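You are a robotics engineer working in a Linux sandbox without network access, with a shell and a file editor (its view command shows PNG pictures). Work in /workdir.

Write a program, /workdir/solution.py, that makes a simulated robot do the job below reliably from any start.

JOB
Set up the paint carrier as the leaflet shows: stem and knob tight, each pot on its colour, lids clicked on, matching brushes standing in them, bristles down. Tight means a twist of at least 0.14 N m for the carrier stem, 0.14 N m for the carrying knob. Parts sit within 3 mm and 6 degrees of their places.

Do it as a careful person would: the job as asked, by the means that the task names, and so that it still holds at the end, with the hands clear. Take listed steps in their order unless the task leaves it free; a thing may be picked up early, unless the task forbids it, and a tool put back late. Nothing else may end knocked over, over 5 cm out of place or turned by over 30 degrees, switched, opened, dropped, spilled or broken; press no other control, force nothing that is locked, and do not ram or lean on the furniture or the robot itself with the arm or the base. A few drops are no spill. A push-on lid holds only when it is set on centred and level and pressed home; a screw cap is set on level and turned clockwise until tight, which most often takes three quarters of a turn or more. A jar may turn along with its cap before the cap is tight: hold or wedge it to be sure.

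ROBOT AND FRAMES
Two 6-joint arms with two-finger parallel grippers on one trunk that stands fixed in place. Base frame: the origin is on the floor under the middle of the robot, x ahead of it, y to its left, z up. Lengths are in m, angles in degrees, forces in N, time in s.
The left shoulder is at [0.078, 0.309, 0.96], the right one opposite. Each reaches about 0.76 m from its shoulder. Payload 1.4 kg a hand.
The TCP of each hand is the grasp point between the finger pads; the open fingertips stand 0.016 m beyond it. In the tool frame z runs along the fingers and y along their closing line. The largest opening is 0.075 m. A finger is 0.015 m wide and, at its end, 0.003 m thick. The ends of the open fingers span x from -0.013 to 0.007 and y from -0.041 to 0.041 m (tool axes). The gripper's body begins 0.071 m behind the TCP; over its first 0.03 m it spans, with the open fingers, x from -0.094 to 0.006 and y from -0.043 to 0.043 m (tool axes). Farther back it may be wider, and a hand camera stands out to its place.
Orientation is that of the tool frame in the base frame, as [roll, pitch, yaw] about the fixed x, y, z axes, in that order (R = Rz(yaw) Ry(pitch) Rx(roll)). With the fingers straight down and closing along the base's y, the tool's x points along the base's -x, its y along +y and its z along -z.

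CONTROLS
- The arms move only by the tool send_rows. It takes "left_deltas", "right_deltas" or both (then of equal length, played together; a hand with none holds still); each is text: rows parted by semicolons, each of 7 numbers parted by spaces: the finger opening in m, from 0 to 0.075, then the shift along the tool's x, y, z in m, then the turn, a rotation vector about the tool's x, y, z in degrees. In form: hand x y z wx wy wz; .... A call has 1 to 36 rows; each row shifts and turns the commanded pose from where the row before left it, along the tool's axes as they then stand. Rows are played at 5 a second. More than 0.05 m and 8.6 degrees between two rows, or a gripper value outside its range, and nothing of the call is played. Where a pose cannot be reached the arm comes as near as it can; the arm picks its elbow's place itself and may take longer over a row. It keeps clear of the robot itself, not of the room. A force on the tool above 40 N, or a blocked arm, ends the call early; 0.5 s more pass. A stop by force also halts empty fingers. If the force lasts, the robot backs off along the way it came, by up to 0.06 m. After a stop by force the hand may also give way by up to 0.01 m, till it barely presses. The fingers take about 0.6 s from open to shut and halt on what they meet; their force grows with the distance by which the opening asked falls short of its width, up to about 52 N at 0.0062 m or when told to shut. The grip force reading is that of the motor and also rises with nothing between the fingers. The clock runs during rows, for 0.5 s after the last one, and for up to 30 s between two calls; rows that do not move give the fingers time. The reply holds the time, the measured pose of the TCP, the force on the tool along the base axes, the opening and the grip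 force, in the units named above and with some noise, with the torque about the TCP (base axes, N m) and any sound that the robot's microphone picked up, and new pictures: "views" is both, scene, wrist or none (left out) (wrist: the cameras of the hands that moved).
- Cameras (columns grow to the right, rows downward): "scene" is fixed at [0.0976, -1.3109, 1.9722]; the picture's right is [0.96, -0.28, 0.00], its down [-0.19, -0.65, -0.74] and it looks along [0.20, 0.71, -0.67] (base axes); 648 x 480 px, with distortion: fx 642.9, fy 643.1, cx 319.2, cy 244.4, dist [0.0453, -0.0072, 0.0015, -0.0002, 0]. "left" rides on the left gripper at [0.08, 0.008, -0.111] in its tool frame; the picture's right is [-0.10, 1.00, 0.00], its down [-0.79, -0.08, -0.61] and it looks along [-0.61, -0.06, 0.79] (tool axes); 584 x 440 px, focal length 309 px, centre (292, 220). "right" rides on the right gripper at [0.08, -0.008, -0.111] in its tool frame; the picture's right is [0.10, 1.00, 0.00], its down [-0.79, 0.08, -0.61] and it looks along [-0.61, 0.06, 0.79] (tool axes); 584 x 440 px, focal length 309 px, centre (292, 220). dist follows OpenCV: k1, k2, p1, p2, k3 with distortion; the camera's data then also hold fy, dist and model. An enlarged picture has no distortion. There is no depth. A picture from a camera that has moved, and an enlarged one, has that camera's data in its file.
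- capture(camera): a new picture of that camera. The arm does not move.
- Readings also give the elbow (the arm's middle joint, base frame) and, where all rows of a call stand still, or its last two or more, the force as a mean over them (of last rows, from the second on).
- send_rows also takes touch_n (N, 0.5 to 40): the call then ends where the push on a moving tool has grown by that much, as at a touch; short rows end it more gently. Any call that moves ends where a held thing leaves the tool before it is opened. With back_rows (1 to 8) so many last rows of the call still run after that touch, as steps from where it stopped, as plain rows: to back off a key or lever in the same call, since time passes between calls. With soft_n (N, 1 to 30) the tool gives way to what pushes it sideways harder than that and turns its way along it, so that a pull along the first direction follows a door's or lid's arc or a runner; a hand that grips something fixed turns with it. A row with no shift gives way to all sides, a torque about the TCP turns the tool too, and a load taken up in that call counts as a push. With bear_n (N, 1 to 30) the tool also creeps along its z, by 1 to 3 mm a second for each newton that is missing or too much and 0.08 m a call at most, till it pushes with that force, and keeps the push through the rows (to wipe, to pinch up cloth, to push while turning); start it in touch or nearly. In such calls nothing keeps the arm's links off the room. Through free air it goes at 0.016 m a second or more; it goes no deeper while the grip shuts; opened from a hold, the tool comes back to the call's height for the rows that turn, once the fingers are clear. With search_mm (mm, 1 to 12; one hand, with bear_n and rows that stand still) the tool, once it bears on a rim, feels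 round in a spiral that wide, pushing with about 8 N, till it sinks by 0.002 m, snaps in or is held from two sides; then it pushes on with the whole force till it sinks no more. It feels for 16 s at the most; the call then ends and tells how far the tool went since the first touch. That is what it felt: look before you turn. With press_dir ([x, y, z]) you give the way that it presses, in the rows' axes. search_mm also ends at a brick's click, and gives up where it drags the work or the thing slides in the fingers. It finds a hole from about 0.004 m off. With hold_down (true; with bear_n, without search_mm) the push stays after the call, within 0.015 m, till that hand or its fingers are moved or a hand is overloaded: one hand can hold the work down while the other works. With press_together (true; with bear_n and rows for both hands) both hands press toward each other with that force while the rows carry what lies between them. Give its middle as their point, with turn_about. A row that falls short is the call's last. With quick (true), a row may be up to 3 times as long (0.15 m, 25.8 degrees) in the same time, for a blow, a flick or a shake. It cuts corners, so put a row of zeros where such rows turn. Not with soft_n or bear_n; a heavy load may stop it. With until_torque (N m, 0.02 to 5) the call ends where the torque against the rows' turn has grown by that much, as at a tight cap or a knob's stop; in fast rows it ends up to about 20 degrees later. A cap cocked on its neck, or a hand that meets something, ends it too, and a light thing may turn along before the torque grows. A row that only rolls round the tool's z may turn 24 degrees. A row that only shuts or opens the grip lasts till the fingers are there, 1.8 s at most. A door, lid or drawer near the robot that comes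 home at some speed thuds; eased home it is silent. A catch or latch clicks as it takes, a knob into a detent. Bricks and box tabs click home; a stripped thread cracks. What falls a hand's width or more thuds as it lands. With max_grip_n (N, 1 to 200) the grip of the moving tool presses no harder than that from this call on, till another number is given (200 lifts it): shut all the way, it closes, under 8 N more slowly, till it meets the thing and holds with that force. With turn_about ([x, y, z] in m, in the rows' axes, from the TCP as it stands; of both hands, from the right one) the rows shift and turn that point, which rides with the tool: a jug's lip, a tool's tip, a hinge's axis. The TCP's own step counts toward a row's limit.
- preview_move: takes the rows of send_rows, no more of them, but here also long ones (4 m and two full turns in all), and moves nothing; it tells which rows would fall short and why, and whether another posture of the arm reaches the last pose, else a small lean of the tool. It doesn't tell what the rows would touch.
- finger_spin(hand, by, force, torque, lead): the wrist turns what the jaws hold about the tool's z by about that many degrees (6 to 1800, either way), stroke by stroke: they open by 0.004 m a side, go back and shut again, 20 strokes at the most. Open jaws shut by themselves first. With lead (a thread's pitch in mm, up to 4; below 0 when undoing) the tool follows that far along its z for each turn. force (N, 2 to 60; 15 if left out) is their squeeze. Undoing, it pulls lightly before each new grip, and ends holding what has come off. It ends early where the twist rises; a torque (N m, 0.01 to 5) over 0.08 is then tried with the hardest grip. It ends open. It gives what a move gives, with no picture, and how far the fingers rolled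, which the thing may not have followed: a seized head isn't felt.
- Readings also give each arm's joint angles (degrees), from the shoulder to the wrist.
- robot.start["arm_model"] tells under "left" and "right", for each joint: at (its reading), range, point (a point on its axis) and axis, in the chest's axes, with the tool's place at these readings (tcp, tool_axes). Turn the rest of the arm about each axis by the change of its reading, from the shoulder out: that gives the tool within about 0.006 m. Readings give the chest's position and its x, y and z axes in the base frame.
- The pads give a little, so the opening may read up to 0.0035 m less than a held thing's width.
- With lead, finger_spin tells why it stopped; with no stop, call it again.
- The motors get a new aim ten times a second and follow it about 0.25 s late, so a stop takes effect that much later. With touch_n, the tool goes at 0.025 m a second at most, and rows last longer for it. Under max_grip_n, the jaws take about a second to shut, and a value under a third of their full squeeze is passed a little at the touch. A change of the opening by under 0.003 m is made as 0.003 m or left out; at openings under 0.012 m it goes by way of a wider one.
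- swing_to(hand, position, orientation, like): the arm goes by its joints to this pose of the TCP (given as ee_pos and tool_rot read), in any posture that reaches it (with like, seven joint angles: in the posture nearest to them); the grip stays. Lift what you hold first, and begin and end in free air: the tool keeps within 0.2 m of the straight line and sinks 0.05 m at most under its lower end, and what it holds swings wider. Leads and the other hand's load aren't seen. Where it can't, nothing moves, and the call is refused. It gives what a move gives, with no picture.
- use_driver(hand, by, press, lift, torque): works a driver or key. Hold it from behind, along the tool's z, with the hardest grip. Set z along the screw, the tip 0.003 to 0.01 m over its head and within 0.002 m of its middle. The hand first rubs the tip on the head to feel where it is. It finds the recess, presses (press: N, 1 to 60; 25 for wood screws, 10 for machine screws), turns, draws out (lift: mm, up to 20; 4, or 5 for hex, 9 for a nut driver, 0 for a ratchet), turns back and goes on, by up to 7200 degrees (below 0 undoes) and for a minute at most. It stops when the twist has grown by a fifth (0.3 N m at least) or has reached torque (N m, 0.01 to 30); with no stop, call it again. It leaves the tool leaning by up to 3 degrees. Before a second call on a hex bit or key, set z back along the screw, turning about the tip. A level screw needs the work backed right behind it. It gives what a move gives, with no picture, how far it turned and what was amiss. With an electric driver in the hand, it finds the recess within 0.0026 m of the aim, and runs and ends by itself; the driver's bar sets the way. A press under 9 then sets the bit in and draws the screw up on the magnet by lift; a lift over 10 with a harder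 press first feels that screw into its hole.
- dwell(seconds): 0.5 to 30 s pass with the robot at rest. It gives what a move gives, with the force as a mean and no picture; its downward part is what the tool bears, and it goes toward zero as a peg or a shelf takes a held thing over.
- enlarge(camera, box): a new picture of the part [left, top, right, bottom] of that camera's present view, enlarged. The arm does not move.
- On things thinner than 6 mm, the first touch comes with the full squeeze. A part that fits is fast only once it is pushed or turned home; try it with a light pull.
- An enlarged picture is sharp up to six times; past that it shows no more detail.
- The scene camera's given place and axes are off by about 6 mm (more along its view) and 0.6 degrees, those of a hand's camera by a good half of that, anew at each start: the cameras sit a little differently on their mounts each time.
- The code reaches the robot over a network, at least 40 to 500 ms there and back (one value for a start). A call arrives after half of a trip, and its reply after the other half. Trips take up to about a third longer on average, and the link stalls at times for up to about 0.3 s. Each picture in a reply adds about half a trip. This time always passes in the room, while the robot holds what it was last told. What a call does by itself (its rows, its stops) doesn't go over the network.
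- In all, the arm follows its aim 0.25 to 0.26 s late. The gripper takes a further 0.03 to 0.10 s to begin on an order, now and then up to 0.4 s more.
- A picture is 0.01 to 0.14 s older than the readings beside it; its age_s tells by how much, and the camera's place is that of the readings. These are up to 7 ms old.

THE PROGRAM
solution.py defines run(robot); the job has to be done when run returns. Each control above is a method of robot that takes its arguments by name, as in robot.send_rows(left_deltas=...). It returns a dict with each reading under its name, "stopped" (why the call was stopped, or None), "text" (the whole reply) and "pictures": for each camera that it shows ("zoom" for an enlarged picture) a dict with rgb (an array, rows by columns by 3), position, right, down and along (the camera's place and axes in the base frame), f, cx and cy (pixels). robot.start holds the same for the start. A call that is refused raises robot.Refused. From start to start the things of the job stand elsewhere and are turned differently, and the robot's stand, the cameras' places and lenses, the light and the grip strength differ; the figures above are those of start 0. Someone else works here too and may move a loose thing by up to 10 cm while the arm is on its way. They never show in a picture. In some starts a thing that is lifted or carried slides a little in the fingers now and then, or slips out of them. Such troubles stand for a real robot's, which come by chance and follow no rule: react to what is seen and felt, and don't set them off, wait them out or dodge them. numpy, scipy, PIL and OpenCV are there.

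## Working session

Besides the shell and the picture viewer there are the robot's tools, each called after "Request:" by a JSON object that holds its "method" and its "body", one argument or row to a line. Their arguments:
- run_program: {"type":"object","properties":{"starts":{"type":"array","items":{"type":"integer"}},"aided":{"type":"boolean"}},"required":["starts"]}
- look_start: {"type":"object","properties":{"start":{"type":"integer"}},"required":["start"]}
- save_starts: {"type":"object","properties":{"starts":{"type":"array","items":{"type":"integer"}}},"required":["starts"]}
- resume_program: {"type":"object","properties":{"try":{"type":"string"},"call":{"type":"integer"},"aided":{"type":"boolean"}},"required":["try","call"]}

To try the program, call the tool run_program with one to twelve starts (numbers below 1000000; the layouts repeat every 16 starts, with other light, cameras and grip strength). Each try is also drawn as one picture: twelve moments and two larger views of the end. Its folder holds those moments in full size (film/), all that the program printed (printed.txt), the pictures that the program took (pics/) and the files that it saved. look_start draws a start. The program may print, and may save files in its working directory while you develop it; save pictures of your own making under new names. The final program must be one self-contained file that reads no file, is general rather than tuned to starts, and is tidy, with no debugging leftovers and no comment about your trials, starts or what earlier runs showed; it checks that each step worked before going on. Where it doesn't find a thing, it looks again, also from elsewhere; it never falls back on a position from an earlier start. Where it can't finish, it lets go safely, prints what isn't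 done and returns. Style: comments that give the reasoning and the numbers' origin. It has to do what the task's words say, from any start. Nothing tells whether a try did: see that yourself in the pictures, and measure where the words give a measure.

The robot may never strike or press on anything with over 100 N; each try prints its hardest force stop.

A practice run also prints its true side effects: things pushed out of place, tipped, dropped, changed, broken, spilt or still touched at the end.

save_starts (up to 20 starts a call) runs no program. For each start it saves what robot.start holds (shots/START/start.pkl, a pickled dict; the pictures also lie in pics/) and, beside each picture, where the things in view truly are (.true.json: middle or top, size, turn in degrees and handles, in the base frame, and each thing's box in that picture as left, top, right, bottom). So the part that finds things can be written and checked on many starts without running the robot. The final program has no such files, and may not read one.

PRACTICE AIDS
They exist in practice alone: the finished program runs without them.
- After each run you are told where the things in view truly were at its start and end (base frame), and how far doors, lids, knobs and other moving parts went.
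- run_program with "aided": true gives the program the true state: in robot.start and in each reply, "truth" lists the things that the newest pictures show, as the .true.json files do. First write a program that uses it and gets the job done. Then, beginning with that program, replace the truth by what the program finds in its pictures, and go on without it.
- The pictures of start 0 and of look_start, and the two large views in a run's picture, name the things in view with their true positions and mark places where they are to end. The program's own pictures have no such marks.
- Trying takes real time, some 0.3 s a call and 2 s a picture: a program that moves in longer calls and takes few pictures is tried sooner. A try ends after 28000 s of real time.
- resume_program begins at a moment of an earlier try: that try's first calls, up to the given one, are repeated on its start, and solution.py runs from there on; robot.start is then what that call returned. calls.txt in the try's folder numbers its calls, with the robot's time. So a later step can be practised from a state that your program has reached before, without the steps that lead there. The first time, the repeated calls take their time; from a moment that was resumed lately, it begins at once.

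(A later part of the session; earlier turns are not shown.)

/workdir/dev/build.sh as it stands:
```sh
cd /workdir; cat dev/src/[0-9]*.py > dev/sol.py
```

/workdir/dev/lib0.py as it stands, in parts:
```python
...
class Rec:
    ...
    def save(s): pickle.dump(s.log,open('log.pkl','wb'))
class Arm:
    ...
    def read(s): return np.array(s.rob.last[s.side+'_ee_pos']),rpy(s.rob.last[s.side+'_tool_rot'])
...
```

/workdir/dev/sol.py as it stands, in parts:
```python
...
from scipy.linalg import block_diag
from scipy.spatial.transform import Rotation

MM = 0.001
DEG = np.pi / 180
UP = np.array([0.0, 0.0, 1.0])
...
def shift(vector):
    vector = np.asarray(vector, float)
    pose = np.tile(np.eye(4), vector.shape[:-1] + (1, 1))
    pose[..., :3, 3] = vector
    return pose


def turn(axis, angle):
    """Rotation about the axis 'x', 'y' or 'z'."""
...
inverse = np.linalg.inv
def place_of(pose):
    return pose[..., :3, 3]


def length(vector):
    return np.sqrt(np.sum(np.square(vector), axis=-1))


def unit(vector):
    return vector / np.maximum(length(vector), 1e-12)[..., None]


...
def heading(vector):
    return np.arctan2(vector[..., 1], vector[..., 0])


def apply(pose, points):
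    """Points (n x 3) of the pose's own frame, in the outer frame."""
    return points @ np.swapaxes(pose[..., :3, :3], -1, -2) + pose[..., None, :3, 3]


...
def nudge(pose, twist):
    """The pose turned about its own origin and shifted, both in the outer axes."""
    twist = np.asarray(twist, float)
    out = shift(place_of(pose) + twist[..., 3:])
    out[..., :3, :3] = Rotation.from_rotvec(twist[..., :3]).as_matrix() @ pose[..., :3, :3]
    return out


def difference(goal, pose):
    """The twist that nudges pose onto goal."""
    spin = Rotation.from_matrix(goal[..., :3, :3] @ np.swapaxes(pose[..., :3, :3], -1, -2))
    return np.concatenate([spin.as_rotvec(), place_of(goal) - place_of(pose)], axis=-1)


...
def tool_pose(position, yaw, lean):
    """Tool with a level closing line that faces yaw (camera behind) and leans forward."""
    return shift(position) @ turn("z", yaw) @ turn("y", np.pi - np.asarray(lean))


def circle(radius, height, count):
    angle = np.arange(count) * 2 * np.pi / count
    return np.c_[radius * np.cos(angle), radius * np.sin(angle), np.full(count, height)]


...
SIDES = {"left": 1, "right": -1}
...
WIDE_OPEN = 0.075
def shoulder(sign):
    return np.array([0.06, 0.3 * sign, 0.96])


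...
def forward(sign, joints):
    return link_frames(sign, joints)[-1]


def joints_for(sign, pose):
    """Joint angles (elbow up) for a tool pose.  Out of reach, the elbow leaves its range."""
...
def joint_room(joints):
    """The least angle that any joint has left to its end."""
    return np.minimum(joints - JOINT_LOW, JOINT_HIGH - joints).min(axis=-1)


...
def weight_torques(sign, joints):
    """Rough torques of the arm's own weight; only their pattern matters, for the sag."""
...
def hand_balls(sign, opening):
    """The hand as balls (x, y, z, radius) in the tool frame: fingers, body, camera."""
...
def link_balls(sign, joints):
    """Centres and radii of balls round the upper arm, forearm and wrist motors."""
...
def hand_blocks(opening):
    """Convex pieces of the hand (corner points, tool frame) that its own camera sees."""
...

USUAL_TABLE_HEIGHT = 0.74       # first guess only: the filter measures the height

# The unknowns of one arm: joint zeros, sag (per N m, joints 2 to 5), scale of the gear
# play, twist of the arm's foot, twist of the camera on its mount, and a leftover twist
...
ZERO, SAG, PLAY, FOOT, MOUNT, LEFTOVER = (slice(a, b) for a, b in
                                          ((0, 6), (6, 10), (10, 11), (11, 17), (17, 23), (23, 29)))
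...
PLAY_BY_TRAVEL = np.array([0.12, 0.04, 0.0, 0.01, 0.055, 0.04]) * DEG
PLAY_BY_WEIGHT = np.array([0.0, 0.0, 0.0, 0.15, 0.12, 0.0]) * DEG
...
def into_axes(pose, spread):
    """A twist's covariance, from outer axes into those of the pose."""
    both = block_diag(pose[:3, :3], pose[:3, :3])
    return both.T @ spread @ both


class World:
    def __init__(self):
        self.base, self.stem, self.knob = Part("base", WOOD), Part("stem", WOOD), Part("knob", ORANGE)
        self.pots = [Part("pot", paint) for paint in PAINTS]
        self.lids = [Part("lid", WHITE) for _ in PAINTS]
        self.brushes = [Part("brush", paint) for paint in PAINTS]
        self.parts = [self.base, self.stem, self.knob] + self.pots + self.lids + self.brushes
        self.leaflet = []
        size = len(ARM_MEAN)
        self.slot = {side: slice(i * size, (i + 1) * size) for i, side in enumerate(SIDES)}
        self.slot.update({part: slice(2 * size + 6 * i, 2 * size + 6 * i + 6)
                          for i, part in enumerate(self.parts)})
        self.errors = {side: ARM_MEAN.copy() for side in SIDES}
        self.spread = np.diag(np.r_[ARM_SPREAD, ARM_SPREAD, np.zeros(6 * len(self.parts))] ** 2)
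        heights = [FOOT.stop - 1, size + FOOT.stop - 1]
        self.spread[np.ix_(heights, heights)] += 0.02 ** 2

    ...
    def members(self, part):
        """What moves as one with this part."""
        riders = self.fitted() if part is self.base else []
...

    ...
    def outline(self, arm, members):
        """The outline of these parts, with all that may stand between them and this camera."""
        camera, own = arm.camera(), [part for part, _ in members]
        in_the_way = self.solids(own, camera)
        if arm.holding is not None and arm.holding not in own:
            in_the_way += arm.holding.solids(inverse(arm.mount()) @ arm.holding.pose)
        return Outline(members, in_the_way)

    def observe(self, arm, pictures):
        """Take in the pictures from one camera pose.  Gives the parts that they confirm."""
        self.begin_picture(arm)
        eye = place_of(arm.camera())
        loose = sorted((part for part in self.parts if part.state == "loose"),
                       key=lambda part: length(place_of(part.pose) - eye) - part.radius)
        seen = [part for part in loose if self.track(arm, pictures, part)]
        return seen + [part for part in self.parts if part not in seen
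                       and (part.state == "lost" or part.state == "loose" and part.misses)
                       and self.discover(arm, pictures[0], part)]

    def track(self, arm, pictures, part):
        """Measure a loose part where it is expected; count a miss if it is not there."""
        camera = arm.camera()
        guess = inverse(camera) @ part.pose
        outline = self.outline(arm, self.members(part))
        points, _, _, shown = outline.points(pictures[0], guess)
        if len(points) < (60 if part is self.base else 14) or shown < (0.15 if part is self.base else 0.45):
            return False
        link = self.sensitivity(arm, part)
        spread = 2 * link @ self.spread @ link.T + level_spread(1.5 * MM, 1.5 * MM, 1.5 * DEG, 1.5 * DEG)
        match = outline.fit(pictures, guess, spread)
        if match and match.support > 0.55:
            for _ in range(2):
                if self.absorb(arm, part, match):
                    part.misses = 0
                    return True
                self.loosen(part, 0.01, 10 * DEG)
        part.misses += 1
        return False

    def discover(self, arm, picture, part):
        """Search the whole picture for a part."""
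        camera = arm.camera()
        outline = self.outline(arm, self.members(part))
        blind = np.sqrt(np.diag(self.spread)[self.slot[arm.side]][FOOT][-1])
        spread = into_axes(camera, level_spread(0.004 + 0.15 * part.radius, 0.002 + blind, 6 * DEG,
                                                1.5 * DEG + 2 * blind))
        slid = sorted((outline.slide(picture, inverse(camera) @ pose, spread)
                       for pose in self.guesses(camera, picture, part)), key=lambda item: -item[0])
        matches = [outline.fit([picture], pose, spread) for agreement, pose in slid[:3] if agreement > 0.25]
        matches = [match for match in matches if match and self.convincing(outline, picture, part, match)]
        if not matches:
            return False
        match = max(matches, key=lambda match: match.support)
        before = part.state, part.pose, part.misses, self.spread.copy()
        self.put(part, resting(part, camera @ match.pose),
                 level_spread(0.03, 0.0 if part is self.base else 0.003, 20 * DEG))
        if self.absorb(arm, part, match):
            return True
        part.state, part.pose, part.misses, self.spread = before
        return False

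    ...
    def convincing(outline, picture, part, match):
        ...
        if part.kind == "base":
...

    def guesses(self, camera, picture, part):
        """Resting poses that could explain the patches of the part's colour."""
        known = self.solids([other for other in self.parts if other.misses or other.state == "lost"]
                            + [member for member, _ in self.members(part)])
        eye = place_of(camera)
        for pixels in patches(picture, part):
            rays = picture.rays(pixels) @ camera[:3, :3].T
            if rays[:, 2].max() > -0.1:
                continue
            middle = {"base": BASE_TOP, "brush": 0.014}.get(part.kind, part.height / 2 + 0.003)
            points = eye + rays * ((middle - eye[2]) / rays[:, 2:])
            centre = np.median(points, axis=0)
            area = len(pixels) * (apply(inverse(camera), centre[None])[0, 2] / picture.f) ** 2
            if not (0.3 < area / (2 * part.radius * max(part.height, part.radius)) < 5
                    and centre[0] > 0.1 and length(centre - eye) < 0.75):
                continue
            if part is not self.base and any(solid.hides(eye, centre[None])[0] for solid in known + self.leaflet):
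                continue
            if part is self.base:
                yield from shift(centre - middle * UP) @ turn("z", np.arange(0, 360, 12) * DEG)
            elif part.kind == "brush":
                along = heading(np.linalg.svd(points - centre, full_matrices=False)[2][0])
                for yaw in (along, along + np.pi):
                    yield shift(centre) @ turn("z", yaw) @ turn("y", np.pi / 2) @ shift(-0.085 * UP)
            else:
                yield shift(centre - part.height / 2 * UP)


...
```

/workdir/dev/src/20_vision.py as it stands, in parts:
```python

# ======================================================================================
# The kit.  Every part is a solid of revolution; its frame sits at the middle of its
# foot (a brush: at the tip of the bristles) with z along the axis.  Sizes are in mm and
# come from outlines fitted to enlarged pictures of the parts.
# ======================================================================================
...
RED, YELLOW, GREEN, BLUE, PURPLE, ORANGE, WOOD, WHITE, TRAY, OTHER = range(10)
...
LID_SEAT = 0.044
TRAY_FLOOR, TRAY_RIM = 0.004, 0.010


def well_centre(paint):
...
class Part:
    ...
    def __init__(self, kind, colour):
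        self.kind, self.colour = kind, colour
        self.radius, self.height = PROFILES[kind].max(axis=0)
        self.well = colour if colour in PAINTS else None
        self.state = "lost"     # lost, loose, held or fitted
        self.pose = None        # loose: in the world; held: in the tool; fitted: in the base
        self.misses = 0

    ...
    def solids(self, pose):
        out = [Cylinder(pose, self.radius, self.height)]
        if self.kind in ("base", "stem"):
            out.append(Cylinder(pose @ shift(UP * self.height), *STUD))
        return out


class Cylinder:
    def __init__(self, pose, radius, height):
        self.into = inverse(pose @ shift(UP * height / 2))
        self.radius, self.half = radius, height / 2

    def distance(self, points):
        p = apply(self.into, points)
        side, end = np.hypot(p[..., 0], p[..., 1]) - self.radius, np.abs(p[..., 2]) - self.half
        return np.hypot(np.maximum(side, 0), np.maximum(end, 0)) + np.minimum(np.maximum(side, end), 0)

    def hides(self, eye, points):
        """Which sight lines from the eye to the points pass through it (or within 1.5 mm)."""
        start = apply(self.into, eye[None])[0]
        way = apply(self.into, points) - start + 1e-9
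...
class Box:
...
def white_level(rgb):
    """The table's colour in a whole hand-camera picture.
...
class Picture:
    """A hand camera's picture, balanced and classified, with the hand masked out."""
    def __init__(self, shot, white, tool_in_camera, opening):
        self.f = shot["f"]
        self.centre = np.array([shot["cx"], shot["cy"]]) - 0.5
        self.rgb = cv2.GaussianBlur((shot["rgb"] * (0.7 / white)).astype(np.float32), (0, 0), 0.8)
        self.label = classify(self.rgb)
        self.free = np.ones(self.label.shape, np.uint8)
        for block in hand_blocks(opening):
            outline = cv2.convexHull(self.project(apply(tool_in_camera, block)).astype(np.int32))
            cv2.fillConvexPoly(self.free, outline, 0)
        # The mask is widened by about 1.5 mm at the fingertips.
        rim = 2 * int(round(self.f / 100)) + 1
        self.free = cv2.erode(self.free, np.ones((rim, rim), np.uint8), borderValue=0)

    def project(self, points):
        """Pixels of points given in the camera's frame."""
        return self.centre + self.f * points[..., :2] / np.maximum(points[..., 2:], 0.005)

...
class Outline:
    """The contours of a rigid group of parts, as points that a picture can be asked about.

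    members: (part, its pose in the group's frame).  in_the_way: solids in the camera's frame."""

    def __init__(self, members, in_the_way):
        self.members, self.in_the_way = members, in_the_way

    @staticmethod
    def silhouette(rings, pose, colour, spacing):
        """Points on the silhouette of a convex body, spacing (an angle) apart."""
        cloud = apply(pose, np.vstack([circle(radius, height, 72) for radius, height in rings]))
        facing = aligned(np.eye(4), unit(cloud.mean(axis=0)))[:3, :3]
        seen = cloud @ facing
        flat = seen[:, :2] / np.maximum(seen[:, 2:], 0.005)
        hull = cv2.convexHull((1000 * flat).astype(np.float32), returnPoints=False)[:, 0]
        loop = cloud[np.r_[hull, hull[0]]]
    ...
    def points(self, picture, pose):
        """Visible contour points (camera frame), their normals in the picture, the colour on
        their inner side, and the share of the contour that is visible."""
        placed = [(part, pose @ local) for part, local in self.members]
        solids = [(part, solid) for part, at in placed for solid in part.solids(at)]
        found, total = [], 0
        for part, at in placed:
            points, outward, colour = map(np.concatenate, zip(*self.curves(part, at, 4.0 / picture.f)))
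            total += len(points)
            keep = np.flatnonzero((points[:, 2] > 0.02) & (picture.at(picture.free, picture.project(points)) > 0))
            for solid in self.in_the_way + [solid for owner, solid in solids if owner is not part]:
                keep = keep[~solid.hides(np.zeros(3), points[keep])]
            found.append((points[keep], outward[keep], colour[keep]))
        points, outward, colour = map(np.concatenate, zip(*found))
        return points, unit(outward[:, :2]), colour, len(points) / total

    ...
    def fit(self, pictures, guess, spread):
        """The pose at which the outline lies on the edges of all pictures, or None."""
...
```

```bash
cd /workdir; cat > dev/src/40_arm.py <<'E'


# ======================================================================================
# One arm: its readings, its true pose as the filter has it, its moves and its pictures.
# ======================================================================================

MOST_ROWS = 36
# Paces as (shift, turn) a row; the control allows 0.05 m and 8.6 degrees.
BRISK, STEADY, SLOW = (0.03, 6.5 * DEG), (0.01, 5 * DEG), (0.003, 3 * DEG)
STIFFNESS = 3500.0      # N/m: how the push grows as the command goes on past a touch


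class Setback(Exception):
    """A step did not work out; the message says what was seen or felt."""


class Arm:
    def __init__(self, robot, side, world):
        self.robot, self.side, self.sign, self.world = robot, side, SIDES[side], world
        self.holding = None
        self.slack = np.zeros(6)        # side of the gear play that each joint rests on, -1 to 1
        self.take_readings(robot.start)
        self.aim = self.read            # the commanded joint angles
        self.grip = WIDE_OPEN           # the commanded opening
        shot = robot.start["pictures"][side]
        self.focal = shot["f"]
        self.nominal_mount = inverse(forward(self.sign, self.read)) @ camera_pose(shot)

    def take_readings(self, reply):
        pose = shift(reply[self.side + "_ee_pos"])
        pose[:3, :3] = Rotation.from_euler("xyz", reply[self.side + "_tool_rot"], degrees=True).as_matrix()
        self.read = joints_for(self.sign, pose)
        self.weight = weight_torques(self.sign, self.read)
        self.opening = reply[self.side + "_opening"]
        self.force = np.array(reply.get(self.side + "_mean force", reply[self.side + "_contact_force"]))
        self.torque = np.array(reply[self.side + "_torque"])

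    # ---- from readings to the truth; errors may be a stack of the filter's unknowns -------

    def joint_errors(self, errors):
        out = errors[..., ZERO] + errors[..., PLAY] * (PLAY_BY_WEIGHT * np.tanh(self.weight / 0.1)
                                                       - PLAY_BY_TRAVEL * self.slack)
        out[..., 1:5] += errors[..., SAG] * self.weight[1:5]
        return out

    def foot(self, errors):
        """Carries the base frame of this arm's readings into the world."""
        at = shoulder(self.sign)
        return nudge(shift(at - USUAL_TABLE_HEIGHT * UP), errors[..., FOOT]) @ shift(-at)

    def pose_at(self, joints, errors=None):
        """The tool's true pose when the joints read like this."""
        errors = self.world.errors[self.side] if errors is None else errors
        pose = self.foot(errors) @ forward(self.sign, joints + self.joint_errors(errors))
        return pose @ nudge(np.eye(4), errors[..., LEFTOVER])

    def joints_at(self, pose):
        """What the joints read when the tool truly is at this pose."""
        errors = self.world.errors[self.side]
        own = inverse(self.foot(errors)) @ pose @ inverse(nudge(np.eye(4), errors[LEFTOVER]))
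        return joints_for(self.sign, own) - self.joint_errors(errors)

    def tool(self):
        return self.pose_at(self.read)

    def mount(self, errors=None):
        errors = self.world.errors[self.side] if errors is None else errors
        return nudge(self.nominal_mount, errors[..., MOUNT])

    def camera(self, errors=None):
        return self.pose_at(self.read, errors) @ self.mount(errors)

    def load_pose(self):
        return self.camera() @ self.holding.pose

    def tool_for(self, load_pose):
        """The tool's pose that puts the held part at this pose."""
        return load_pose @ inverse(self.mount() @ self.holding.pose)

    def links(self, joints):
        centres, radii = link_balls(self.sign, joints)
        return apply(self.foot(self.world.errors[self.side]), centres), radii

    def body(self, frame=np.eye(4)):
        """The whole arm as a rough solid, for the other arm to keep away from."""
        centres, radii = self.links(self.read)
        hand = apply(self.tool(), np.array([[-0.01, 0, -0.02], [-0.045, 0, -0.09], [0.05, 0, -0.12]]))
        return Balls(apply(inverse(frame), np.r_[centres, hand]), np.r_[radii, 0.06, 0.08, 0.06] + 0.01)

    # ---- moves -----------------------------------------------------------------------

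    def play(self, path=(), rest=0, **options):
        """Command these joint angles, one a row, then rest for some rows.  Gives the reply."""
        path = [self.aim, *path]
        path += path[-1:] * rest
        for first in range(0, len(path) - 1, MOST_ROWS):
            reply = self.send(np.array(path[first:first + MOST_ROWS + 1]), options)
            if reply["stopped"]:
                break
        return reply

    def send(self, path, options):
        poses = forward(self.sign, path)
        steps = difference(inverse(poses[:-1]) @ poses[1:], np.eye(4))
        rows = "; ".join(" ".join(f"{value:.6f}" for value in (self.grip, *step[3:], *step[:3] / DEG))
                         for step in steps)
        before = self.read
        reply = self.robot.send_rows(**{self.side + "_deltas": rows}, **options)
        for arm in self.world.arms:
            arm.take_readings(reply)
        for step in np.diff(path, axis=0) + (self.read - before - path[-1] + path[0]) / len(steps):
            self.slack = np.clip(self.slack + step / PLAY_BY_TRAVEL.max(), -1, 1)
        self.aim = path[-1]
        fell_short = any("out of reach" in key for key in reply)
        if fell_short or reply["stopped"] or "bear_n" in options or "soft_n" in options:
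            # The robot has changed the command itself; the push tells where it now lies.
            pose = shift(-self.force / STIFFNESS) @ forward(self.sign, self.read)
            self.aim = joints_for(self.sign, pose)
        if fell_short:
            raise Setback(f"the {self.side} arm could not reach a pose")
        if reply["stopped"] and not {"touch_n", "until_torque", "search_mm"} & set(options):
            raise Setback(f"a move was stopped: {reply['stopped']}")
        return reply

    def follow(self, path, pace, rest=0, **options):
        """Command a dense path of joint angles at a pace, with a gentle start and end."""
        steps = difference(forward(self.sign, path[1:]), forward(self.sign, path[:-1]))
        effort = np.max([length(steps[:, 3:]) / pace[0], length(steps[:, :3]) / pace[1],
                         np.abs(np.diff(path, axis=0)).max(axis=1) / (1.5 * pace[1])], axis=0)
        along = np.r_[0, np.cumsum(effort + 1e-9)]
        count = np.arange(int(np.ceil(min(along[-1] + 2, 3 * along[-1]))))
        stations = np.cumsum(np.minimum(np.minimum(count, count[::-1]) + 1, 3))
        stations = stations * along[-1] / stations[-1]
        rows = np.column_stack([np.interp(stations, along, column) for column in path.T])
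        return self.play(rows, rest, **options)

    def glide(self, goal, pace=STEADY, rest=0, **options):
        """Take the command to a pose on a straight line."""
        start = self.pose_at(self.aim)
        path = self.joints_at(nudge(start, np.linspace(0, 1, 12)[:, None] * difference(goal, start)))
        if joint_room(path).min() < min(joint_room(self.aim), 0) - 0.1 * DEG:
            raise Setback(f"a straight move lies outside the {self.side} arm's range")
        return self.follow(path, pace, rest, **options)

    def correct(self, goal, pace=STEADY, rest=0, **options):
        """Move the command by what the tool still lacks to a pose, which takes out the trailing."""
        return self.glide(nudge(self.pose_at(self.aim), difference(goal, self.tool())), pace, rest, **options)

    def settle(self, goal, within):
        """Correct till the tool is this near to a pose, sideways; each move scatters by 0.5 mm."""
        for _ in range(5):
            lack = difference(goal, self.tool())
            if length(lack[3:] * [1, 1, 0.6]) < within and length(lack[:3]) < 1 * DEG:
                break
            self.correct(goal)

    def set_fingers(self, opening, **options):
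        self.grip = float(np.clip(opening, 0, WIDE_OPEN))
        self.play(rest=1, **options)

    # ---- pictures --------------------------------------------------------------------

    def pictures(self, close_up=None):
        """A picture, and an enlarged one of the part of it that shows the points close_up."""
        shots = [self.robot.capture(camera=self.side)["pictures"][self.side]]
        self.read = joints_for(self.sign, camera_pose(shots[0]) @ inverse(self.nominal_mount))
        settings = white_level(shots[0]["rgb"]), inverse(self.mount()), self.opening
        whole = Picture(shots[0], *settings)
        if close_up is not None:
            pixels = whole.project(apply(inverse(self.camera()), close_up))
            size = np.array(whole.label.shape[::-1])
            low, high = np.clip([pixels.min(axis=0) - 14, pixels.max(axis=0) + 14], 0, size).astype(int)
            if 0.05 < ((high - low) / size).min() and ((high - low) / size).max() < 0.7:
                reply = self.robot.enlarge(camera=self.side, box=[*low.tolist(), *high.tolist()])
                return [whole, Picture(reply["pictures"]["zoom"], *settings)]
        return [whole]

    def look(self, close_up=None):
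        """Take pictures and learn from them.  Gives the parts that they confirm."""
        self.latest = self.pictures(close_up)
        return self.world.observe(self, self.latest)


def camera_pose(shot):
    pose = shift(shot["position"])
    pose[:3, :3] = Rotation.from_matrix(np.c_[shot["right"], shot["down"], shot["along"]]).as_matrix()
    return pose
E
cat > dev/src/50_paths.py <<'E'


# ======================================================================================
# Ways through the room.
# ======================================================================================

SAFE_GAP = 0.02         # in travel the tool trails its command and cuts corners by up to 0.01 m
JOINT_SPARE = 4 * DEG   # kept free at each joint's end, for corrections


class Obstacles:
    """All that one arm has to keep clear of, as things stand."""

    def __init__(self, arm, without=()):
        self.arm = arm
        self.solids = arm.world.solids(without) + arm.world.fixtures
        self.solids += [other.body() for other in arm.world.arms if other is not arm and other not in without]

    def gaps(self, joints, opening, loaded=False):
        """For each row of joint angles, the least gap to any thing and that to the ground."""
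        arm = self.arm
        balls = hand_balls(arm.sign, opening)
        if loaded and arm.holding is not None:
            balls = np.r_[balls, arm.holding.balls(arm.mount() @ arm.holding.pose)]
        centres, radii = arm.links(joints)
        centres = np.concatenate([centres, apply(arm.pose_at(joints), balls[:, :3])], axis=1)
        radii = np.r_[radii, balls[:, 3]]
        things = np.min([(solid.distance(centres) - radii).min(axis=1) for solid in self.solids], axis=0)
        return things, (centres[..., 2] - radii - arm.world.ground.height(centres)).min(axis=1)


def ladder(arm, joints):
    """Postures that rise from this one by a centimetre each, drawn in where the reach ends."""
    pose = arm.pose_at(joints)
    inward = unit((shoulder(arm.sign) - place_of(pose)) * [1, 1, 0])
    rungs, drawn = [joints], 0.0
    while len(rungs) < 21 and drawn < 0.01 * len(rungs):
        rung = arm.joints_at(shift(0.01 * len(rungs) * UP + drawn * inward) @ pose)
        if joint_room(rung) > min(JOINT_SPARE, joint_room(joints)) - 0.5 * DEG:
            rungs.append(rung)
        else:
            drawn += 0.002
    return np.array(rungs)


def route(arm, goal, opening):
    """A dense path to these joint angles: straight up, across in joint space, straight down."""
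    obstacles = Obstacles(arm)
    ladders = [ladder(arm, arm.aim), ladder(arm, goal)]
    rung_gaps = [np.minimum(*obstacles.gaps(rungs, opening, loaded=True)) for rungs in ladders]
    best, best_lack = None, np.inf
    choices = itertools.product(*([n for n in (0, 2, 4, 7, 10, 13, 16, 20) if n < len(rungs) - 1]
                                  + [len(rungs) - 1] for rungs in ladders))
    for up, down in sorted(choices, key=length):
        ends = ladders[0][up], ladders[1][down]
        across = np.linspace(*ends, 2 + int(np.abs(ends[1] - ends[0]).max() / (2 * DEG)))
        # Close to its ends, a way cannot be clearer than they are.
        spots = place_of(arm.pose_at(across))
        lack, wanted = 0.0, SAFE_GAP
        for gaps, count, spot in zip(rung_gaps, (up, down), spots[[0, -1]]):
            lack = max(lack, min(0.7 * gaps[0] - 0.001, gaps[0], SAFE_GAP) - gaps[:count + 1].min())
            wanted = np.minimum(wanted, max(0.8 * gaps[0], 0.004) + 0.25 * length(spots - spot))
        gaps = np.minimum(*obstacles.gaps(across, opening, loaded=True))
        lack = max(lack, np.max(wanted - gaps))
        if lack < best_lack and lack < SAFE_GAP / 2 and gaps.min() > 0.002:
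            best, best_lack = np.r_[ladders[0][:up], across, ladders[1][:down][::-1]], lack
            if lack <= 0:
                break
    return best


def travel(arm, goal, opening=None):
    """Go to a tool pose through free air; empty fingers go to the opening on the way."""
    joints = arm.joints_at(goal)
    path = route(arm, joints, max(arm.opening, opening or 0)) if joint_room(joints) > 0 else None
    if path is None:
        raise Setback(f"no clear way for the {arm.side} arm")
    if opening is not None:
        arm.grip = opening
    arm.follow(path, BRISK)


def rest_pose(arm):
    """Beside its own shoulder and 0.25 m over the table: clear of the work and the other arm."""
    return tool_pose([0.24, 0.50 * arm.sign, 0.25], 45 * DEG * arm.sign, 10 * DEG)


def park(arm):
    if length(place_of(arm.tool()) - place_of(rest_pose(arm))) > 0.05:
        travel(arm, rest_pose(arm))


def take_over(arm):
    """Only one arm at a time is out over the table."""
    for other in arm.world.arms:
        if other is not arm:
            park(other)


def viewpoints(arm, spot, lowest):
    """Tool poses that show a spot in the free upper part of the picture, the most natural
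    first.  All of the hand stays higher than lowest."""
    grid = np.array(list(itertools.product((0.24, 0.3, 0.37, 0.45), range(-75, 76, 25),
                                           range(-15, 46, 15), (-25, 0, 25))))
    distance, (yaw, lean, roll) = grid[:, 0], grid[:, 1:].T * DEG
    sight = unit(np.array([-0.3, 0.0, 0.95]))
    poses = (shift(spot) @ turn("z", heading(spot - shoulder(arm.sign)) + yaw) @ turn("x", roll)
             @ turn("y", np.pi - lean) @ shift(-distance[:, None] * sight - place_of(arm.mount())))
    order = np.argsort(4 * np.abs(distance - 0.3) + np.abs(yaw) + np.abs(lean) + 2 * np.abs(roll))
    poses = poses[order][joint_room(arm.joints_at(poses[order])) > 2 * JOINT_SPARE]
    things, ground = Obstacles(arm).gaps(arm.joints_at(poses), WIDE_OPEN)
    return poses[(things > 2 * SAFE_GAP) & (ground > lowest)]
E
cat > dev/src/35_ground.py <<'E'


class Ground:
    """A map of the table top in 5 mm cells: bare table, tray floors and tray rims."""

    CELL, CORNER, SHAPE = 0.005, np.array([0.05, -0.85]), (180, 340)

    def __init__(self):
        index = np.indices(self.SHAPE).reshape(2, -1).T
        self.points = np.c_[self.CORNER + self.CELL * index, np.full(len(index), TRAY_FLOOR)]
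        self.votes = np.zeros(len(index))               # for tray, less those against
        self.heights = np.full(self.SHAPE, TRAY_RIM)    # unmapped ground may be a rim
        self.even = np.zeros(self.SHAPE)                # radius of level ground round each cell

    def cell(self, points):
        index = np.rint((points[..., :2] - self.CORNER) / self.CELL).astype(int)
        return tuple(np.moveaxis(np.clip(index, 0, np.array(self.SHAPE) - 1), -1, 0))

    def height(self, points):
        return self.heights[self.cell(points)]

    def add(self, picture, camera, solids):
        """Count the colour of each cell that the picture shows from nearby."""
        seen = apply(inverse(camera), self.points)
        pixels = picture.project(seen)
        keep = np.flatnonzero((seen[:, 2] > 0.05) & (length(seen) < 0.55) & (picture.at(picture.free, pixels) > 0))
        for solid in solids:
            keep = keep[~solid.hides(place_of(camera), self.points[keep])]
        label = picture.at(picture.label, pixels[keep])
        self.votes[keep] += 1.0 * (label == TRAY) - 1.0 * (label == WHITE)

    def finish(self, footprints):
        """Draw the map.  footprints are points on the parts' feet: a tray is a patch of its
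        colour that reaches to some, and since the table is convex, all between is on it."""
        under = self.cell(footprints)
        mask = cv2.morphologyEx((self.votes > 0).reshape(self.SHAPE).astype(np.uint8), cv2.MORPH_OPEN,
                                np.ones((5, 5), np.uint8))
        count, patch = cv2.connectedComponents(cv2.dilate(mask, np.ones((5, 5), np.uint8)))
        support = [np.transpose(under)[:, ::-1]]
        self.heights[:] = 0.0
        for number in set(patch[under]) - {0}:
            cells = np.argwhere((patch == number) & (mask > 0))[:, ::-1]
            if len(cells) * self.CELL ** 2 > 0.02:
                support.append(np.rint(cv2.boxPoints(cv2.minAreaRect(cells))).astype(np.int32))
                cv2.fillConvexPoly(self.heights, support[-1], TRAY_FLOOR)
                cv2.polylines(self.heights, support[-1:], True, TRAY_RIM, 3)
        level = np.zeros(self.SHAPE, np.uint8)
        cv2.fillConvexPoly(level, cv2.convexHull(np.vstack(support).astype(np.int32)), 1)
        level[self.heights == TRAY_RIM] = 0
        self.even = self.CELL * cv2.distanceTransform(level, cv2.DIST_L2, 5)


def printed_points(views):
    """Points of the room, by crossing the sight lines of features that two views share."""
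    sift, sights = cv2.SIFT_create(contrastThreshold=0.02), []
    for picture, camera in views:
        grey = np.clip(255 * picture.rgb.mean(axis=2), 0, 255).astype(np.uint8)
        features, looks = sift.detectAndCompute(grey, picture.free)
        if len(features) > 1:
            rays = unit(picture.rays([feature.pt for feature in features])) @ camera[:3, :3].T
            sights.append((place_of(camera), rays, looks))
    points = []
    for (eye, rays, looks), (other_eye, other_rays, other_looks) in itertools.combinations(sights, 2):
        for best, second in cv2.BFMatcher().knnMatch(looks, other_looks, k=2):
            ray, other_ray = rays[best.queryIdx], other_rays[best.trainIdx]
            if best.distance < 0.75 * second.distance and ray @ other_ray < np.cos(6 * DEG):
                far, other_far = np.linalg.lstsq(np.c_[ray, -other_ray], other_eye - eye, rcond=None)[0]
                if min(far, other_far) > 0.18 and length(eye + far * ray - other_eye - other_far * other_ray) < 0.004:
                    points.append(eye + far * ray)
    return np.reshape(points, (-1, 3))


def sheet_through(points):
    """The leaflet as a box round the steep plane that holds most of the points, or None."""
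    if len(points) < 20:
        return None
    trios = points[np.random.default_rng(0).integers(len(points), size=(400, 3))]
    normals = unit(np.cross(trios[:, 1] - trios[:, 0], trios[:, 2] - trios[:, 0]))
    near = np.abs(np.sum((points - trios[:, :1]) * normals[:, None], axis=2)) < 0.008
    points = points[near[np.argmax(near.sum(axis=1) * (length(normals[:, :2]) > 0.5))]]
    points = points[np.sum(length(points[:, None] - points) < 0.04, axis=1) > 4]
    if len(points) < 15:
        return None
    normal = np.linalg.svd(points - points.mean(axis=0), full_matrices=False)[2][2]
    level = unit(np.cross(UP, normal))
    pose = np.eye(4)
    pose[:3, :3] = np.c_[level, np.cross(normal, level), normal]
    own = points @ pose[:3, :3]
    # The print stops up to 0.025 m short of the sheet's edge.
    return Box(pose @ shift((own.min(axis=0) + own.max(axis=0)) / 2), np.ptp(own, axis=0) + [0.05, 0.05, 0])
E
python - <<'E'
s=open('/workdir/dev/src/20_vision.py').read()
s=s.replace('''# loose: in the world; held: in the tool; fitted: in the base''','''# loose: in the world; held: in the hand's camera; fitted: in the base''')
s=s.replace('''        return out


class Cylinder:''','''        return out

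    def middle(self, pose):
        return place_of(pose) + pose[..., :3, 2] * self.height / 2

    def skin(self, pose):
        """Points on the part's surface, about 0.012 m apart."""
        heights = np.linspace(0, self.height, 2 + int(self.height / 0.012))
        return apply(pose, np.vstack([circle(self.radius, z, 4 + int(self.radius / 0.0025)) for z in heights]))

    def balls(self, pose):
        points = self.skin(pose)
        return np.c_[points, np.zeros(len(points))]


class Cylinder:''')
s=s.replace('''

# ======================================================================================
# Vision.''','''

class Balls:
    def __init__(self, centres, radii):
        self.centres, self.radii = centres, radii

    def distance(self, points):
        gaps = cdist(points.reshape(-1, 3), self.centres) - self.radii
        return gaps.min(axis=1).reshape(points.shape[:-1])

    def hides(self, eye, points):
        ways, centres = points - eye, self.centres - eye
        share = np.clip(ways @ centres.T / np.sum(ways ** 2, axis=1)[:, None], 0, 1)
        return np.any(length(share[..., None] * ways[:, None] - centres) < self.radii, axis=1)


# ======================================================================================
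# Vision.''')
s=s.replace('''    members: (part, its pose in the group's frame).  in_the_way: solids in the camera's frame."""

    def __init__(self, members, in_the_way):
        self.members, self.in_the_way = members, in_the_way
''','''    members: (part, its pose in the group's frame).  in_the_way: solids in the camera's frame.
    The camera looks in between the fingers, so these hide nothing of a part that they hold."""

    def __init__(self, members, in_the_way, held=False):
        self.members, self.in_the_way, self.held = members, in_the_way, held
''')
s=s.replace('''            keep = np.flatnonzero((points[:, 2] > 0.02) & (picture.at(picture.free, picture.project(points)) > 0))
''','''            keep = np.flatnonzero((points[:, 2] > 0.02) & (picture.at(shown, picture.project(points)) > 0))
''').replace('''        found, total = [], 0
        for part, at in placed:''','''        shown = picture.above_palm if self.held else picture.free
        found, total = [], 0
        for part, at in placed:''')
a=s.index('        self.free = np.ones(self.label.shape'); b=s.index('    def project(self')
s=s[:a]+'''        blocks = [apply(tool_in_camera, block) for block in hand_blocks(opening)]
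        self.above_palm, self.free = self.outside(blocks[:1]), self.outside(blocks)

    def outside(self, blocks):
        """Mask of the pixels that miss these convex blocks, by 1.5 mm at the fingertips."""
        mask = np.ones(self.label.shape, np.uint8)
        for block in blocks:
            cv2.fillConvexPoly(mask, cv2.convexHull(self.project(block).astype(np.int32)), 0)
        rim = 2 * int(round(self.f / 100)) + 1
        return cv2.erode(mask, np.ones((rim, rim), np.uint8), borderValue=0)

'''+s[b:]
open('/workdir/dev/src/20_vision.py','w').write(s)
s=open('/workdir/dev/src/10_geometry.py').read()
s=s.replace('from scipy.spatial.transform','from scipy.spatial.distance import cdist\nfrom scipy.spatial.transform')
open('/workdir/dev/src/10_geometry.py','w').write(s)

s=open('/workdir/dev/src/30_world.py').read()
s=s.replace('''        self.leaflet = []
''','''        self.sought = [self.base]
        self.arms, self.ground = [], Ground()
        # The bar that carries the two arms; the leaflet and the brush rests join it once seen.
        self.fixtures = [Box(shift([0.0, 0.0, 0.105]), [0.32, 0.92, 0.07])]
''')
s=s.replace('''        in_the_way = self.solids(own, camera)
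        if arm.holding is not None and arm.holding not in own:
            in_the_way += arm.holding.solids(inverse(arm.mount()) @ arm.holding.pose)
''','''        in_the_way = self.solids(own, camera) + [other.body(camera) for other in self.arms if other is not arm]
        if arm.holding is not None:
            in_the_way += arm.holding.solids(arm.holding.pose)
''')
a=s.index('        seen = [part for part in loose if'); b=s.index('    def track(')
s=s[:a]+'''        seen = [arm.holding] if arm.holding is not None and self.check_load(arm, pictures) else []
        seen += [part for part in loose if self.track(arm, pictures, part)]
        return seen + [part for part in self.sought if part not in seen
                       and (part.state == "lost" or part.state == "loose" and part.misses)
                       and self.discover(arm, pictures[0], part)]

    @staticmethod
    def check_load(arm, pictures):
        """Measure how the held part lies in the fingers.  Between two flat pads it can slide
        along them and swivel about the closing line, and hardly move otherwise."""
        part = arm.holding
        outline = Outline([(part, np.eye(4))], [], held=True)
        matches = []
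        for slide, swivel in ((1.5 * MM, 1.5 * DEG), (6 * MM, 8 * DEG)):
            spread = np.diag(np.square([0.7 * DEG, swivel, 0.7 * DEG, slide, 1.5 * MM, slide]))
            match = outline.fit(pictures, part.pose, into_axes(arm.mount(), spread))
            if match and match.support > max([0.5] + [earlier.support + 0.05 for earlier in matches]):
                matches.append(match)
                if match.support > 0.85:
                    break
        if matches:
            part.pose = matches[-1].pose
        return bool(matches)

'''+s[b:]
s=s.replace('''        if len(points) < (60 if part is self.base else 14) or shown < (0.15 if part is self.base else 0.45):
            return False
''','''        least_points, least_share = (60, 0.15) if part is self.base else (16, 0.45)
        if len(points) < least_points or shown < least_share or length(place_of(guess)) - part.radius > SIGHT:
            return False
''')
s=s.replace('''        matches = [match for match in matches if match and self.convincing(outline, picture, part, match)]
''','''        matches = [match for match in matches if match and self.convincing(outline, picture, part, match)
                   and self.vacant(part, camera @ match.pose)]
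''')
s=s.replace('''    def guesses(self, camera, picture, part):
        """Resting poses that could explain the patches of the part's colour."""
        known = self.solids([other for other in self.parts if other.misses or other.state == "lost"]
                            + [member for member, _ in self.members(part)])
''','''    def others(self, part):
        """The solids that a sighting of this part must not be explained by."""
        return self.fixtures + self.solids([other for other in self.parts if other.state == "lost"]
                                           + [member for member, _ in self.members(part)])

    def vacant(self, part, pose):
        middle = part.middle(pose)[None]
        return all(solid.distance(middle)[0] > min(part.radius, part.height / 2) / 2 for solid in self.others(part))

    def guesses(self, camera, picture, part):
        """Resting poses that could explain the patches of the part's colour."""
        known = self.others(part)
''').replace('for solid in known + self.leaflet','for solid in known').replace('length(centre - eye) < 0.75','length(centre - eye) - part.radius < SIGHT')
s=s.replace('''the filter measures the height
''','''the filter measures the height
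SIGHT = 0.5                     # farther off, a brush is under 7 pixels wide
''')
open('/workdir/dev/src/30_world.py','w').write(s)
E
cat > dev/src/60_survey.py <<'E'


# ======================================================================================
# Finding things.
# ======================================================================================

OVER_THE_KIT = 0.14     # no loose part is taller than the stem, 0.10 m
# Spots whose views cover all of the table that the left arm can reach; the right arm's mirror them.
SWEEP = np.array([[0.42, 0.0, 0], [0.30, 0.17, 0], [0.30, 0.40, 0], [0.46, 0.46, 0], [0.47, 0.22, 0],
                  [0.62, 0.38, 0], [0.62, 0.16, 0], [0.26, -0.05, 0], [0.36, 0.62, 0], [0.58, -0.08, 0]])


def look_at(arm, spot, attempt=0, lowest=OVER_THE_KIT):
    """Look at a spot from above; each further attempt is from another side.  Gives the parts seen."""
    take_over(arm)
    poses = viewpoints(arm, spot, lowest)
    if len(poses) == 0:
        return []
    travel(arm, poses[spread_out(arm.joints_at(poses), attempt + 1)[-1]], WIDE_OPEN)
    return arm.look()


def spread_out(joints, count):
    """Indices of postures that differ as much as they can, beginning with the first."""
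    chosen = [0]
    while len(chosen) < count:
        chosen.append(int(np.argmax(cdist(joints, joints[chosen]).min(axis=1))))
    return chosen


def nearest_arm(world, spot):
    return min(world.arms, key=lambda arm: length((spot - shoulder(arm.sign))[:2]))


def calibrate(arm):
    """Look at the base with very different wrist postures, which sorts out the joints' errors."""
    base = arm.world.base
    spots = list(SWEEP * [1, arm.sign, 1]) if base.pose is None else [place_of(base.pose)]
    if not any(base in look_at(arm, spot, attempt) for attempt in range(3) for spot in spots):
        raise Setback(f"the {arm.side} camera does not find the carrier's base")
    spot = base.middle(base.pose)
    poses = viewpoints(arm, spot, OVER_THE_KIT)
    # The leaflet stands behind the base and is not mapped yet.
    poses = poses[place_of(poses)[:, 0] < spot[0] + 0.02]
    waiting = list(poses[spread_out(arm.joints_at(poses), 7)[1:]]) if len(poses) else []
    while waiting:
        waiting.sort(key=lambda pose: -length(arm.joints_at(pose) - arm.read))
        travel(arm, waiting.pop())
        arm.look()


def leaflet_views(arm):
    """Three pictures across the base, from places 0.08 m apart."""
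    views, centre = [], place_of(arm.world.base.pose)
    for aside, height in ((0.14, 0.22), (0.20, 0.27), (0.26, 0.22)):
        spot = np.array([centre[0] - 0.04, centre[1] + aside * arm.sign, height])
        pose = tool_pose(spot, heading(centre + [0.3, 0, 0] - spot), 50 * DEG)
        if joint_room(arm.joints_at(pose)) > JOINT_SPARE and route(arm, arm.joints_at(pose), 0) is not None:
            travel(arm, pose)
            arm.look()
            views.append((arm.latest[0], arm.camera()))
    return views


def survey(world):
    """Calibrate both arms, then map the leaflet, the parts, the trays and the brush rests."""
    views = []
    for arm in world.arms:
        calibrate(arm)
        views += leaflet_views(arm)
    points = printed_points(views)
    behind = points - place_of(world.base.pose)
    leaflet = sheet_through(points[(behind[:, 0] > 0.05) & (length(behind) < 0.6) & (points[:, 2] > 0.012)])
    world.fixtures += [leaflet] if leaflet else []

    world.sought = world.parts
    for arm in reversed(world.arms):
        for spot in SWEEP[:7] * [1, arm.sign, 1]:
            look_at(arm, spot)
            world.ground.add(arm.latest[0], arm.camera(), world.solids() + world.fixtures)
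    found = [part for part in world.parts if part.state == "loose"]
    world.ground.finish(np.vstack([part.skin(part.pose) for part in found]))
    for brush in world.brushes:
        if brush in found and brush.middle(brush.pose)[2] > TRAY_FLOOR + brush.radius + 0.003:
            along = shift(place_of(brush.pose) * [1, 1, 0]) @ turn("z", heading(brush.pose[:3, 2]))
            world.fixtures += [Box(along @ shift([station, 0, 0]), REST_SIZE) for station in REST_STATIONS]
E
python - <<'E'
s=open('/workdir/dev/src/20_vision.py').read()
s=s.replace('''TRAY_FLOOR, TRAY_RIM = 0.004, 0.010
''','''TRAY_FLOOR, TRAY_RIM = 0.004, 0.010
REST_STATIONS, REST_SIZE = (0.038, 0.108), (0.008, 0.022, 0.040)
''')
open('/workdir/dev/src/20_vision.py','w').write(s)
E
cat > dev/devlib.py <<'E'
import sys,pickle,time,traceback,os,copy; sys.path.insert(0,'/workdir/dev')
import sol
from sol import *
from lib0 import Rec
np.set_printoptions(linewidth=200,suppress=True,precision=2)
LOG=[None]; ROB=[None]
def note(*a):
    if LOG[0] is None: LOG[0]=open('notes.txt','w')
    r=ROB[0]
    print('[%d %.0fs]'%(len(r.log)-1,r.last['time']) if r else '',*a,file=LOG[0]); LOG[0].flush()
def draw(W,arm,pic):
    im=np.clip(pic.rgb[...,::-1]*255,0,255).astype(np.uint8).copy()
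    for p in W.parts:
        if p.state=='loose': T=inverse(arm.camera())@p.pose; o=W.outline(arm,W.members(p))
        elif p is arm.holding: T=p.pose; o=Outline([(p,np.eye(4))],[],True)
        else: continue
        if T[2,3]<-0.1 or length(T[:3,3])>0.7: continue
        for u in pic.project(o.points(pic,T)[0]): cv2.circle(im,(int(u[0]*16),int(u[1]*16)),10,(0,0,255) if p.misses else (255,0,255) if p.state=='held' else (255,255,0),-1,cv2.LINE_AA,4)
    return im
def dump(W,name):
    keep=[(a.robot,getattr(a,'latest',None)) for a in W.arms]
    for a in W.arms: a.robot=a.latest=None
    pickle.dump(W,open(name,'wb'))
    for a,k in zip(W.arms,keep): a.robot,a.latest=k
_look=Arm.look
def look(self,close_up=None):
    n=len(ROB[0].log); os.makedirs('w',exist_ok=True); dump(self.world,'w/%04d.pkl'%n)
    t=time.process_time(); seen=_look(self,close_up); W=self.world
    note('look',n,self.side,'%.2f'%(time.process_time()-t),'seen',len(seen),'base' if W.base in seen else '','LOAD-UNSEEN' if self.holding is not None and self.holding not in seen else '','lost',sum(p.state=='lost' for p in W.parts),[str(p) for p in W.parts if p.misses] or '')
    return seen
Arm.look=look
USUAL=('_ee_pos','_tool_rot','_force','force','_torque','_opening','angles','_elbow','z of','position','axes','time','text','pictures','truth','real')
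def extra(r): return {k:v for k,v in r.items() if not k.endswith(USUAL) and v}
_send=Arm.send
def send(self,path,options):
    try: return _send(self,path,options)
    finally:
        r=ROB[0].log[-1][2]
        if extra(r): note('   !',extra(r))
Arm.send=send
def wrap_run(main):
    def run(robot):
        rob=ROB[0]=Rec(robot)
        try: main(rob)
        except Exception: note(traceback.format_exc()); print(traceback.format_exc()[-300:])
        finally: rob.save()
    return run
E
sh dev/build.sh
cat > solution.py <<'E'
import sys; sys.path.insert(0,'/workdir/dev')
from devlib import *
@wrap_run
def run(robot):
    W=World(); W.arms=[Arm(robot,s,W) for s in ('right','left')]
    try: survey(W)
    finally: dump(W,'world.pkl')
E
```

```text
(no output)
```

Request:
{"method": "run_program", "body": {
  "starts": [15,6],
  "aided": true
}}

```text
start 15: the program ran to its end; ended at 146 s after 73 calls; force stops 0; side effects: none; picture: runs/007_start15/film.png
truly, at the start (base frame, m): carrier base middle [0.426, -0.151, 0.761], turned -88.0 degrees; red pot middle [0.545, 0.226, 0.771], turned -90.0 degrees; red stubby brush middle [0.518, -0.411, 0.756], turned -95.0 degrees; yellow pot middle [0.44, 0.054, 0.771], turned -90.0 degrees; yellow stubby brush middle [0.51, -0.507, 0.756], turned -95.0 degrees; green pot middle [0.712, 0.177, 0.767], turned 43.0 degrees; green stubby brush middle [0.522, -0.363, 0.756], turned -95.0 degrees; blue pot middle [0.44, 0.226, 0.771], turned -90.0 degrees; blue stubby brush middle [0.514, -0.459, 0.756], turned -95.0 degrees; purple pot middle [0.55, 0.102, 0.771], turned 67.0 degrees; purple stubby brush middle [0.506, -0.555, 0.756], turned -95.0 degrees; funnel lid middle [0.335, 0.226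, 0.752], turned 90.0 degrees; funnel lid middle [0.335, 0.14, 0.752], turned 90.0 degrees; funnel lid middle [0.335, 0.054, 0.752], turned 90.0 degrees; funnel lid middle [0.361, -0.36, 0.752], turned 85.0 degrees; funnel lid middle [0.354, -0.446, 0.752], turned 85.0 degrees
truly, at the end (base frame, m): carrier base middle [0.426, -0.151, 0.761], turned -88.0 degrees; red pot middle [0.545, 0.226, 0.771], turned -90.0 degrees; red stubby brush middle [0.518, -0.411, 0.756], turned -95.0 degrees; yellow pot middle [0.44, 0.054, 0.771], turned -90.0 degrees; yellow stubby brush middle [0.51, -0.507, 0.756], turned -95.0 degrees; green pot middle [0.712, 0.177, 0.767], turned 43.0 degrees; green stubby brush middle [0.522, -0.363, 0.756], turned -95.0 degrees; blue pot middle [0.44, 0.226, 0.771], turned -90.0 degrees; blue stubby brush middle [0.514, -0.459, 0.756], turned -95.0 degrees; purple pot middle [0.55, 0.102, 0.771], turned 67.0 degrees; purple stubby brush middle [0.506, -0.555, 0.756], turned -95.0 degrees; funnel lid middle [0.335, 0.226, 0.752], turned 90.0 degrees; funnel lid middle [0.335, 0.14, 0.752], turned 90.0 degrees; funnel lid middle [0.335, 0.054, 0.752], turned 90.0 degrees; funnel lid middle [0.361, -0.36, 0.752], turned 85.0 degrees; funnel lid middle [0.354, -0.446, 0.752], turned 85.0 degrees

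start 6: the program ran to its end; ended at 18 s after 8 calls; force stops 0; side effects: none; picture: runs/007_start6/film.png
truly, at the start (base frame, m): carrier base middle [0.387, -0.114, 0.761], turned -161.0 degrees; red pot middle [0.545, 0.276, 0.771], turned -90.0 degrees; red stubby brush middle [0.502, -0.361, 0.756], turned -86.0 degrees; yellow pot middle [0.44, 0.104, 0.771], turned -90.0 degrees; yellow stubby brush middle [0.508, -0.457, 0.756], turned -86.0 degrees; green pot middle [0.56, 0.093, 0.771], turned -61.0 degrees; green stubby brush middle [0.498, -0.313, 0.756], turned -86.0 degrees; blue pot middle [0.44, 0.276, 0.771], turned -90.0 degrees; blue stubby brush middle [0.505, -0.409, 0.756], turned -86.0 degrees; purple pot middle [0.729, 0.158, 0.767], turned 137.0 degrees; purple stubby brush middle [0.511, -0.505, 0.756], turned -86.0 degrees; funnel lid middle [0.335, 0.276, 0.752], turned 90.0 degrees; funnel lid middle [0.335, 0.19, 0.752], turned 90.0 degrees; funnel lid middle [0.335, 0.104, 0.752], turned 90.0 degrees; funnel lid middle [0.338, -0.334, 0.752], turned 94.0 degrees; funnel lid middle [0.325, -0.443, 0.752], turned -10.0 degrees
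truly, at the end (base frame, m): carrier base middle [0.387, -0.114, 0.761], turned -161.0 degrees; red pot middle [0.545, 0.276, 0.771], turned -90.0 degrees; red stubby brush middle [0.502, -0.361, 0.756], turned -86.0 degrees; yellow pot middle [0.44, 0.104, 0.771], turned -90.0 degrees; yellow stubby brush middle [0.508, -0.457, 0.756], turned -86.0 degrees; green pot middle [0.56, 0.093, 0.771], turned -61.0 degrees; green stubby brush middle [0.498, -0.313, 0.756], turned -86.0 degrees; blue pot middle [0.44, 0.276, 0.771], turned -90.0 degrees; blue stubby brush middle [0.505, -0.409, 0.756], turned -86.0 degrees; purple pot middle [0.729, 0.158, 0.767], turned 137.0 degrees; purple stubby brush middle [0.511, -0.505, 0.756], turned -86.0 degrees; funnel lid middle [0.335, 0.276, 0.752], turned 90.0 degrees; funnel lid middle [0.335, 0.19, 0.752], turned 90.0 degrees; funnel lid middle [0.335, 0.104, 0.752], turned 90.0 degrees; funnel lid middle [0.338, -0.334, 0.752], turned 94.0 degrees; funnel lid middle [0.325, -0.443, 0.752], turned -10.0 degrees
ns)
  File "/workdir/dev/devlib.py", line 36, in send
    try: return _send(self,path,options)
                ~~~~~^^^^^^^^^^^^^^^^^^^
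  File "/workdir/dev/sol.py", line 1082, in send
    raise Setback(f"the {self.side} arm could not reach a pose")
sol.Setback: the right arm could not reach a pose
```

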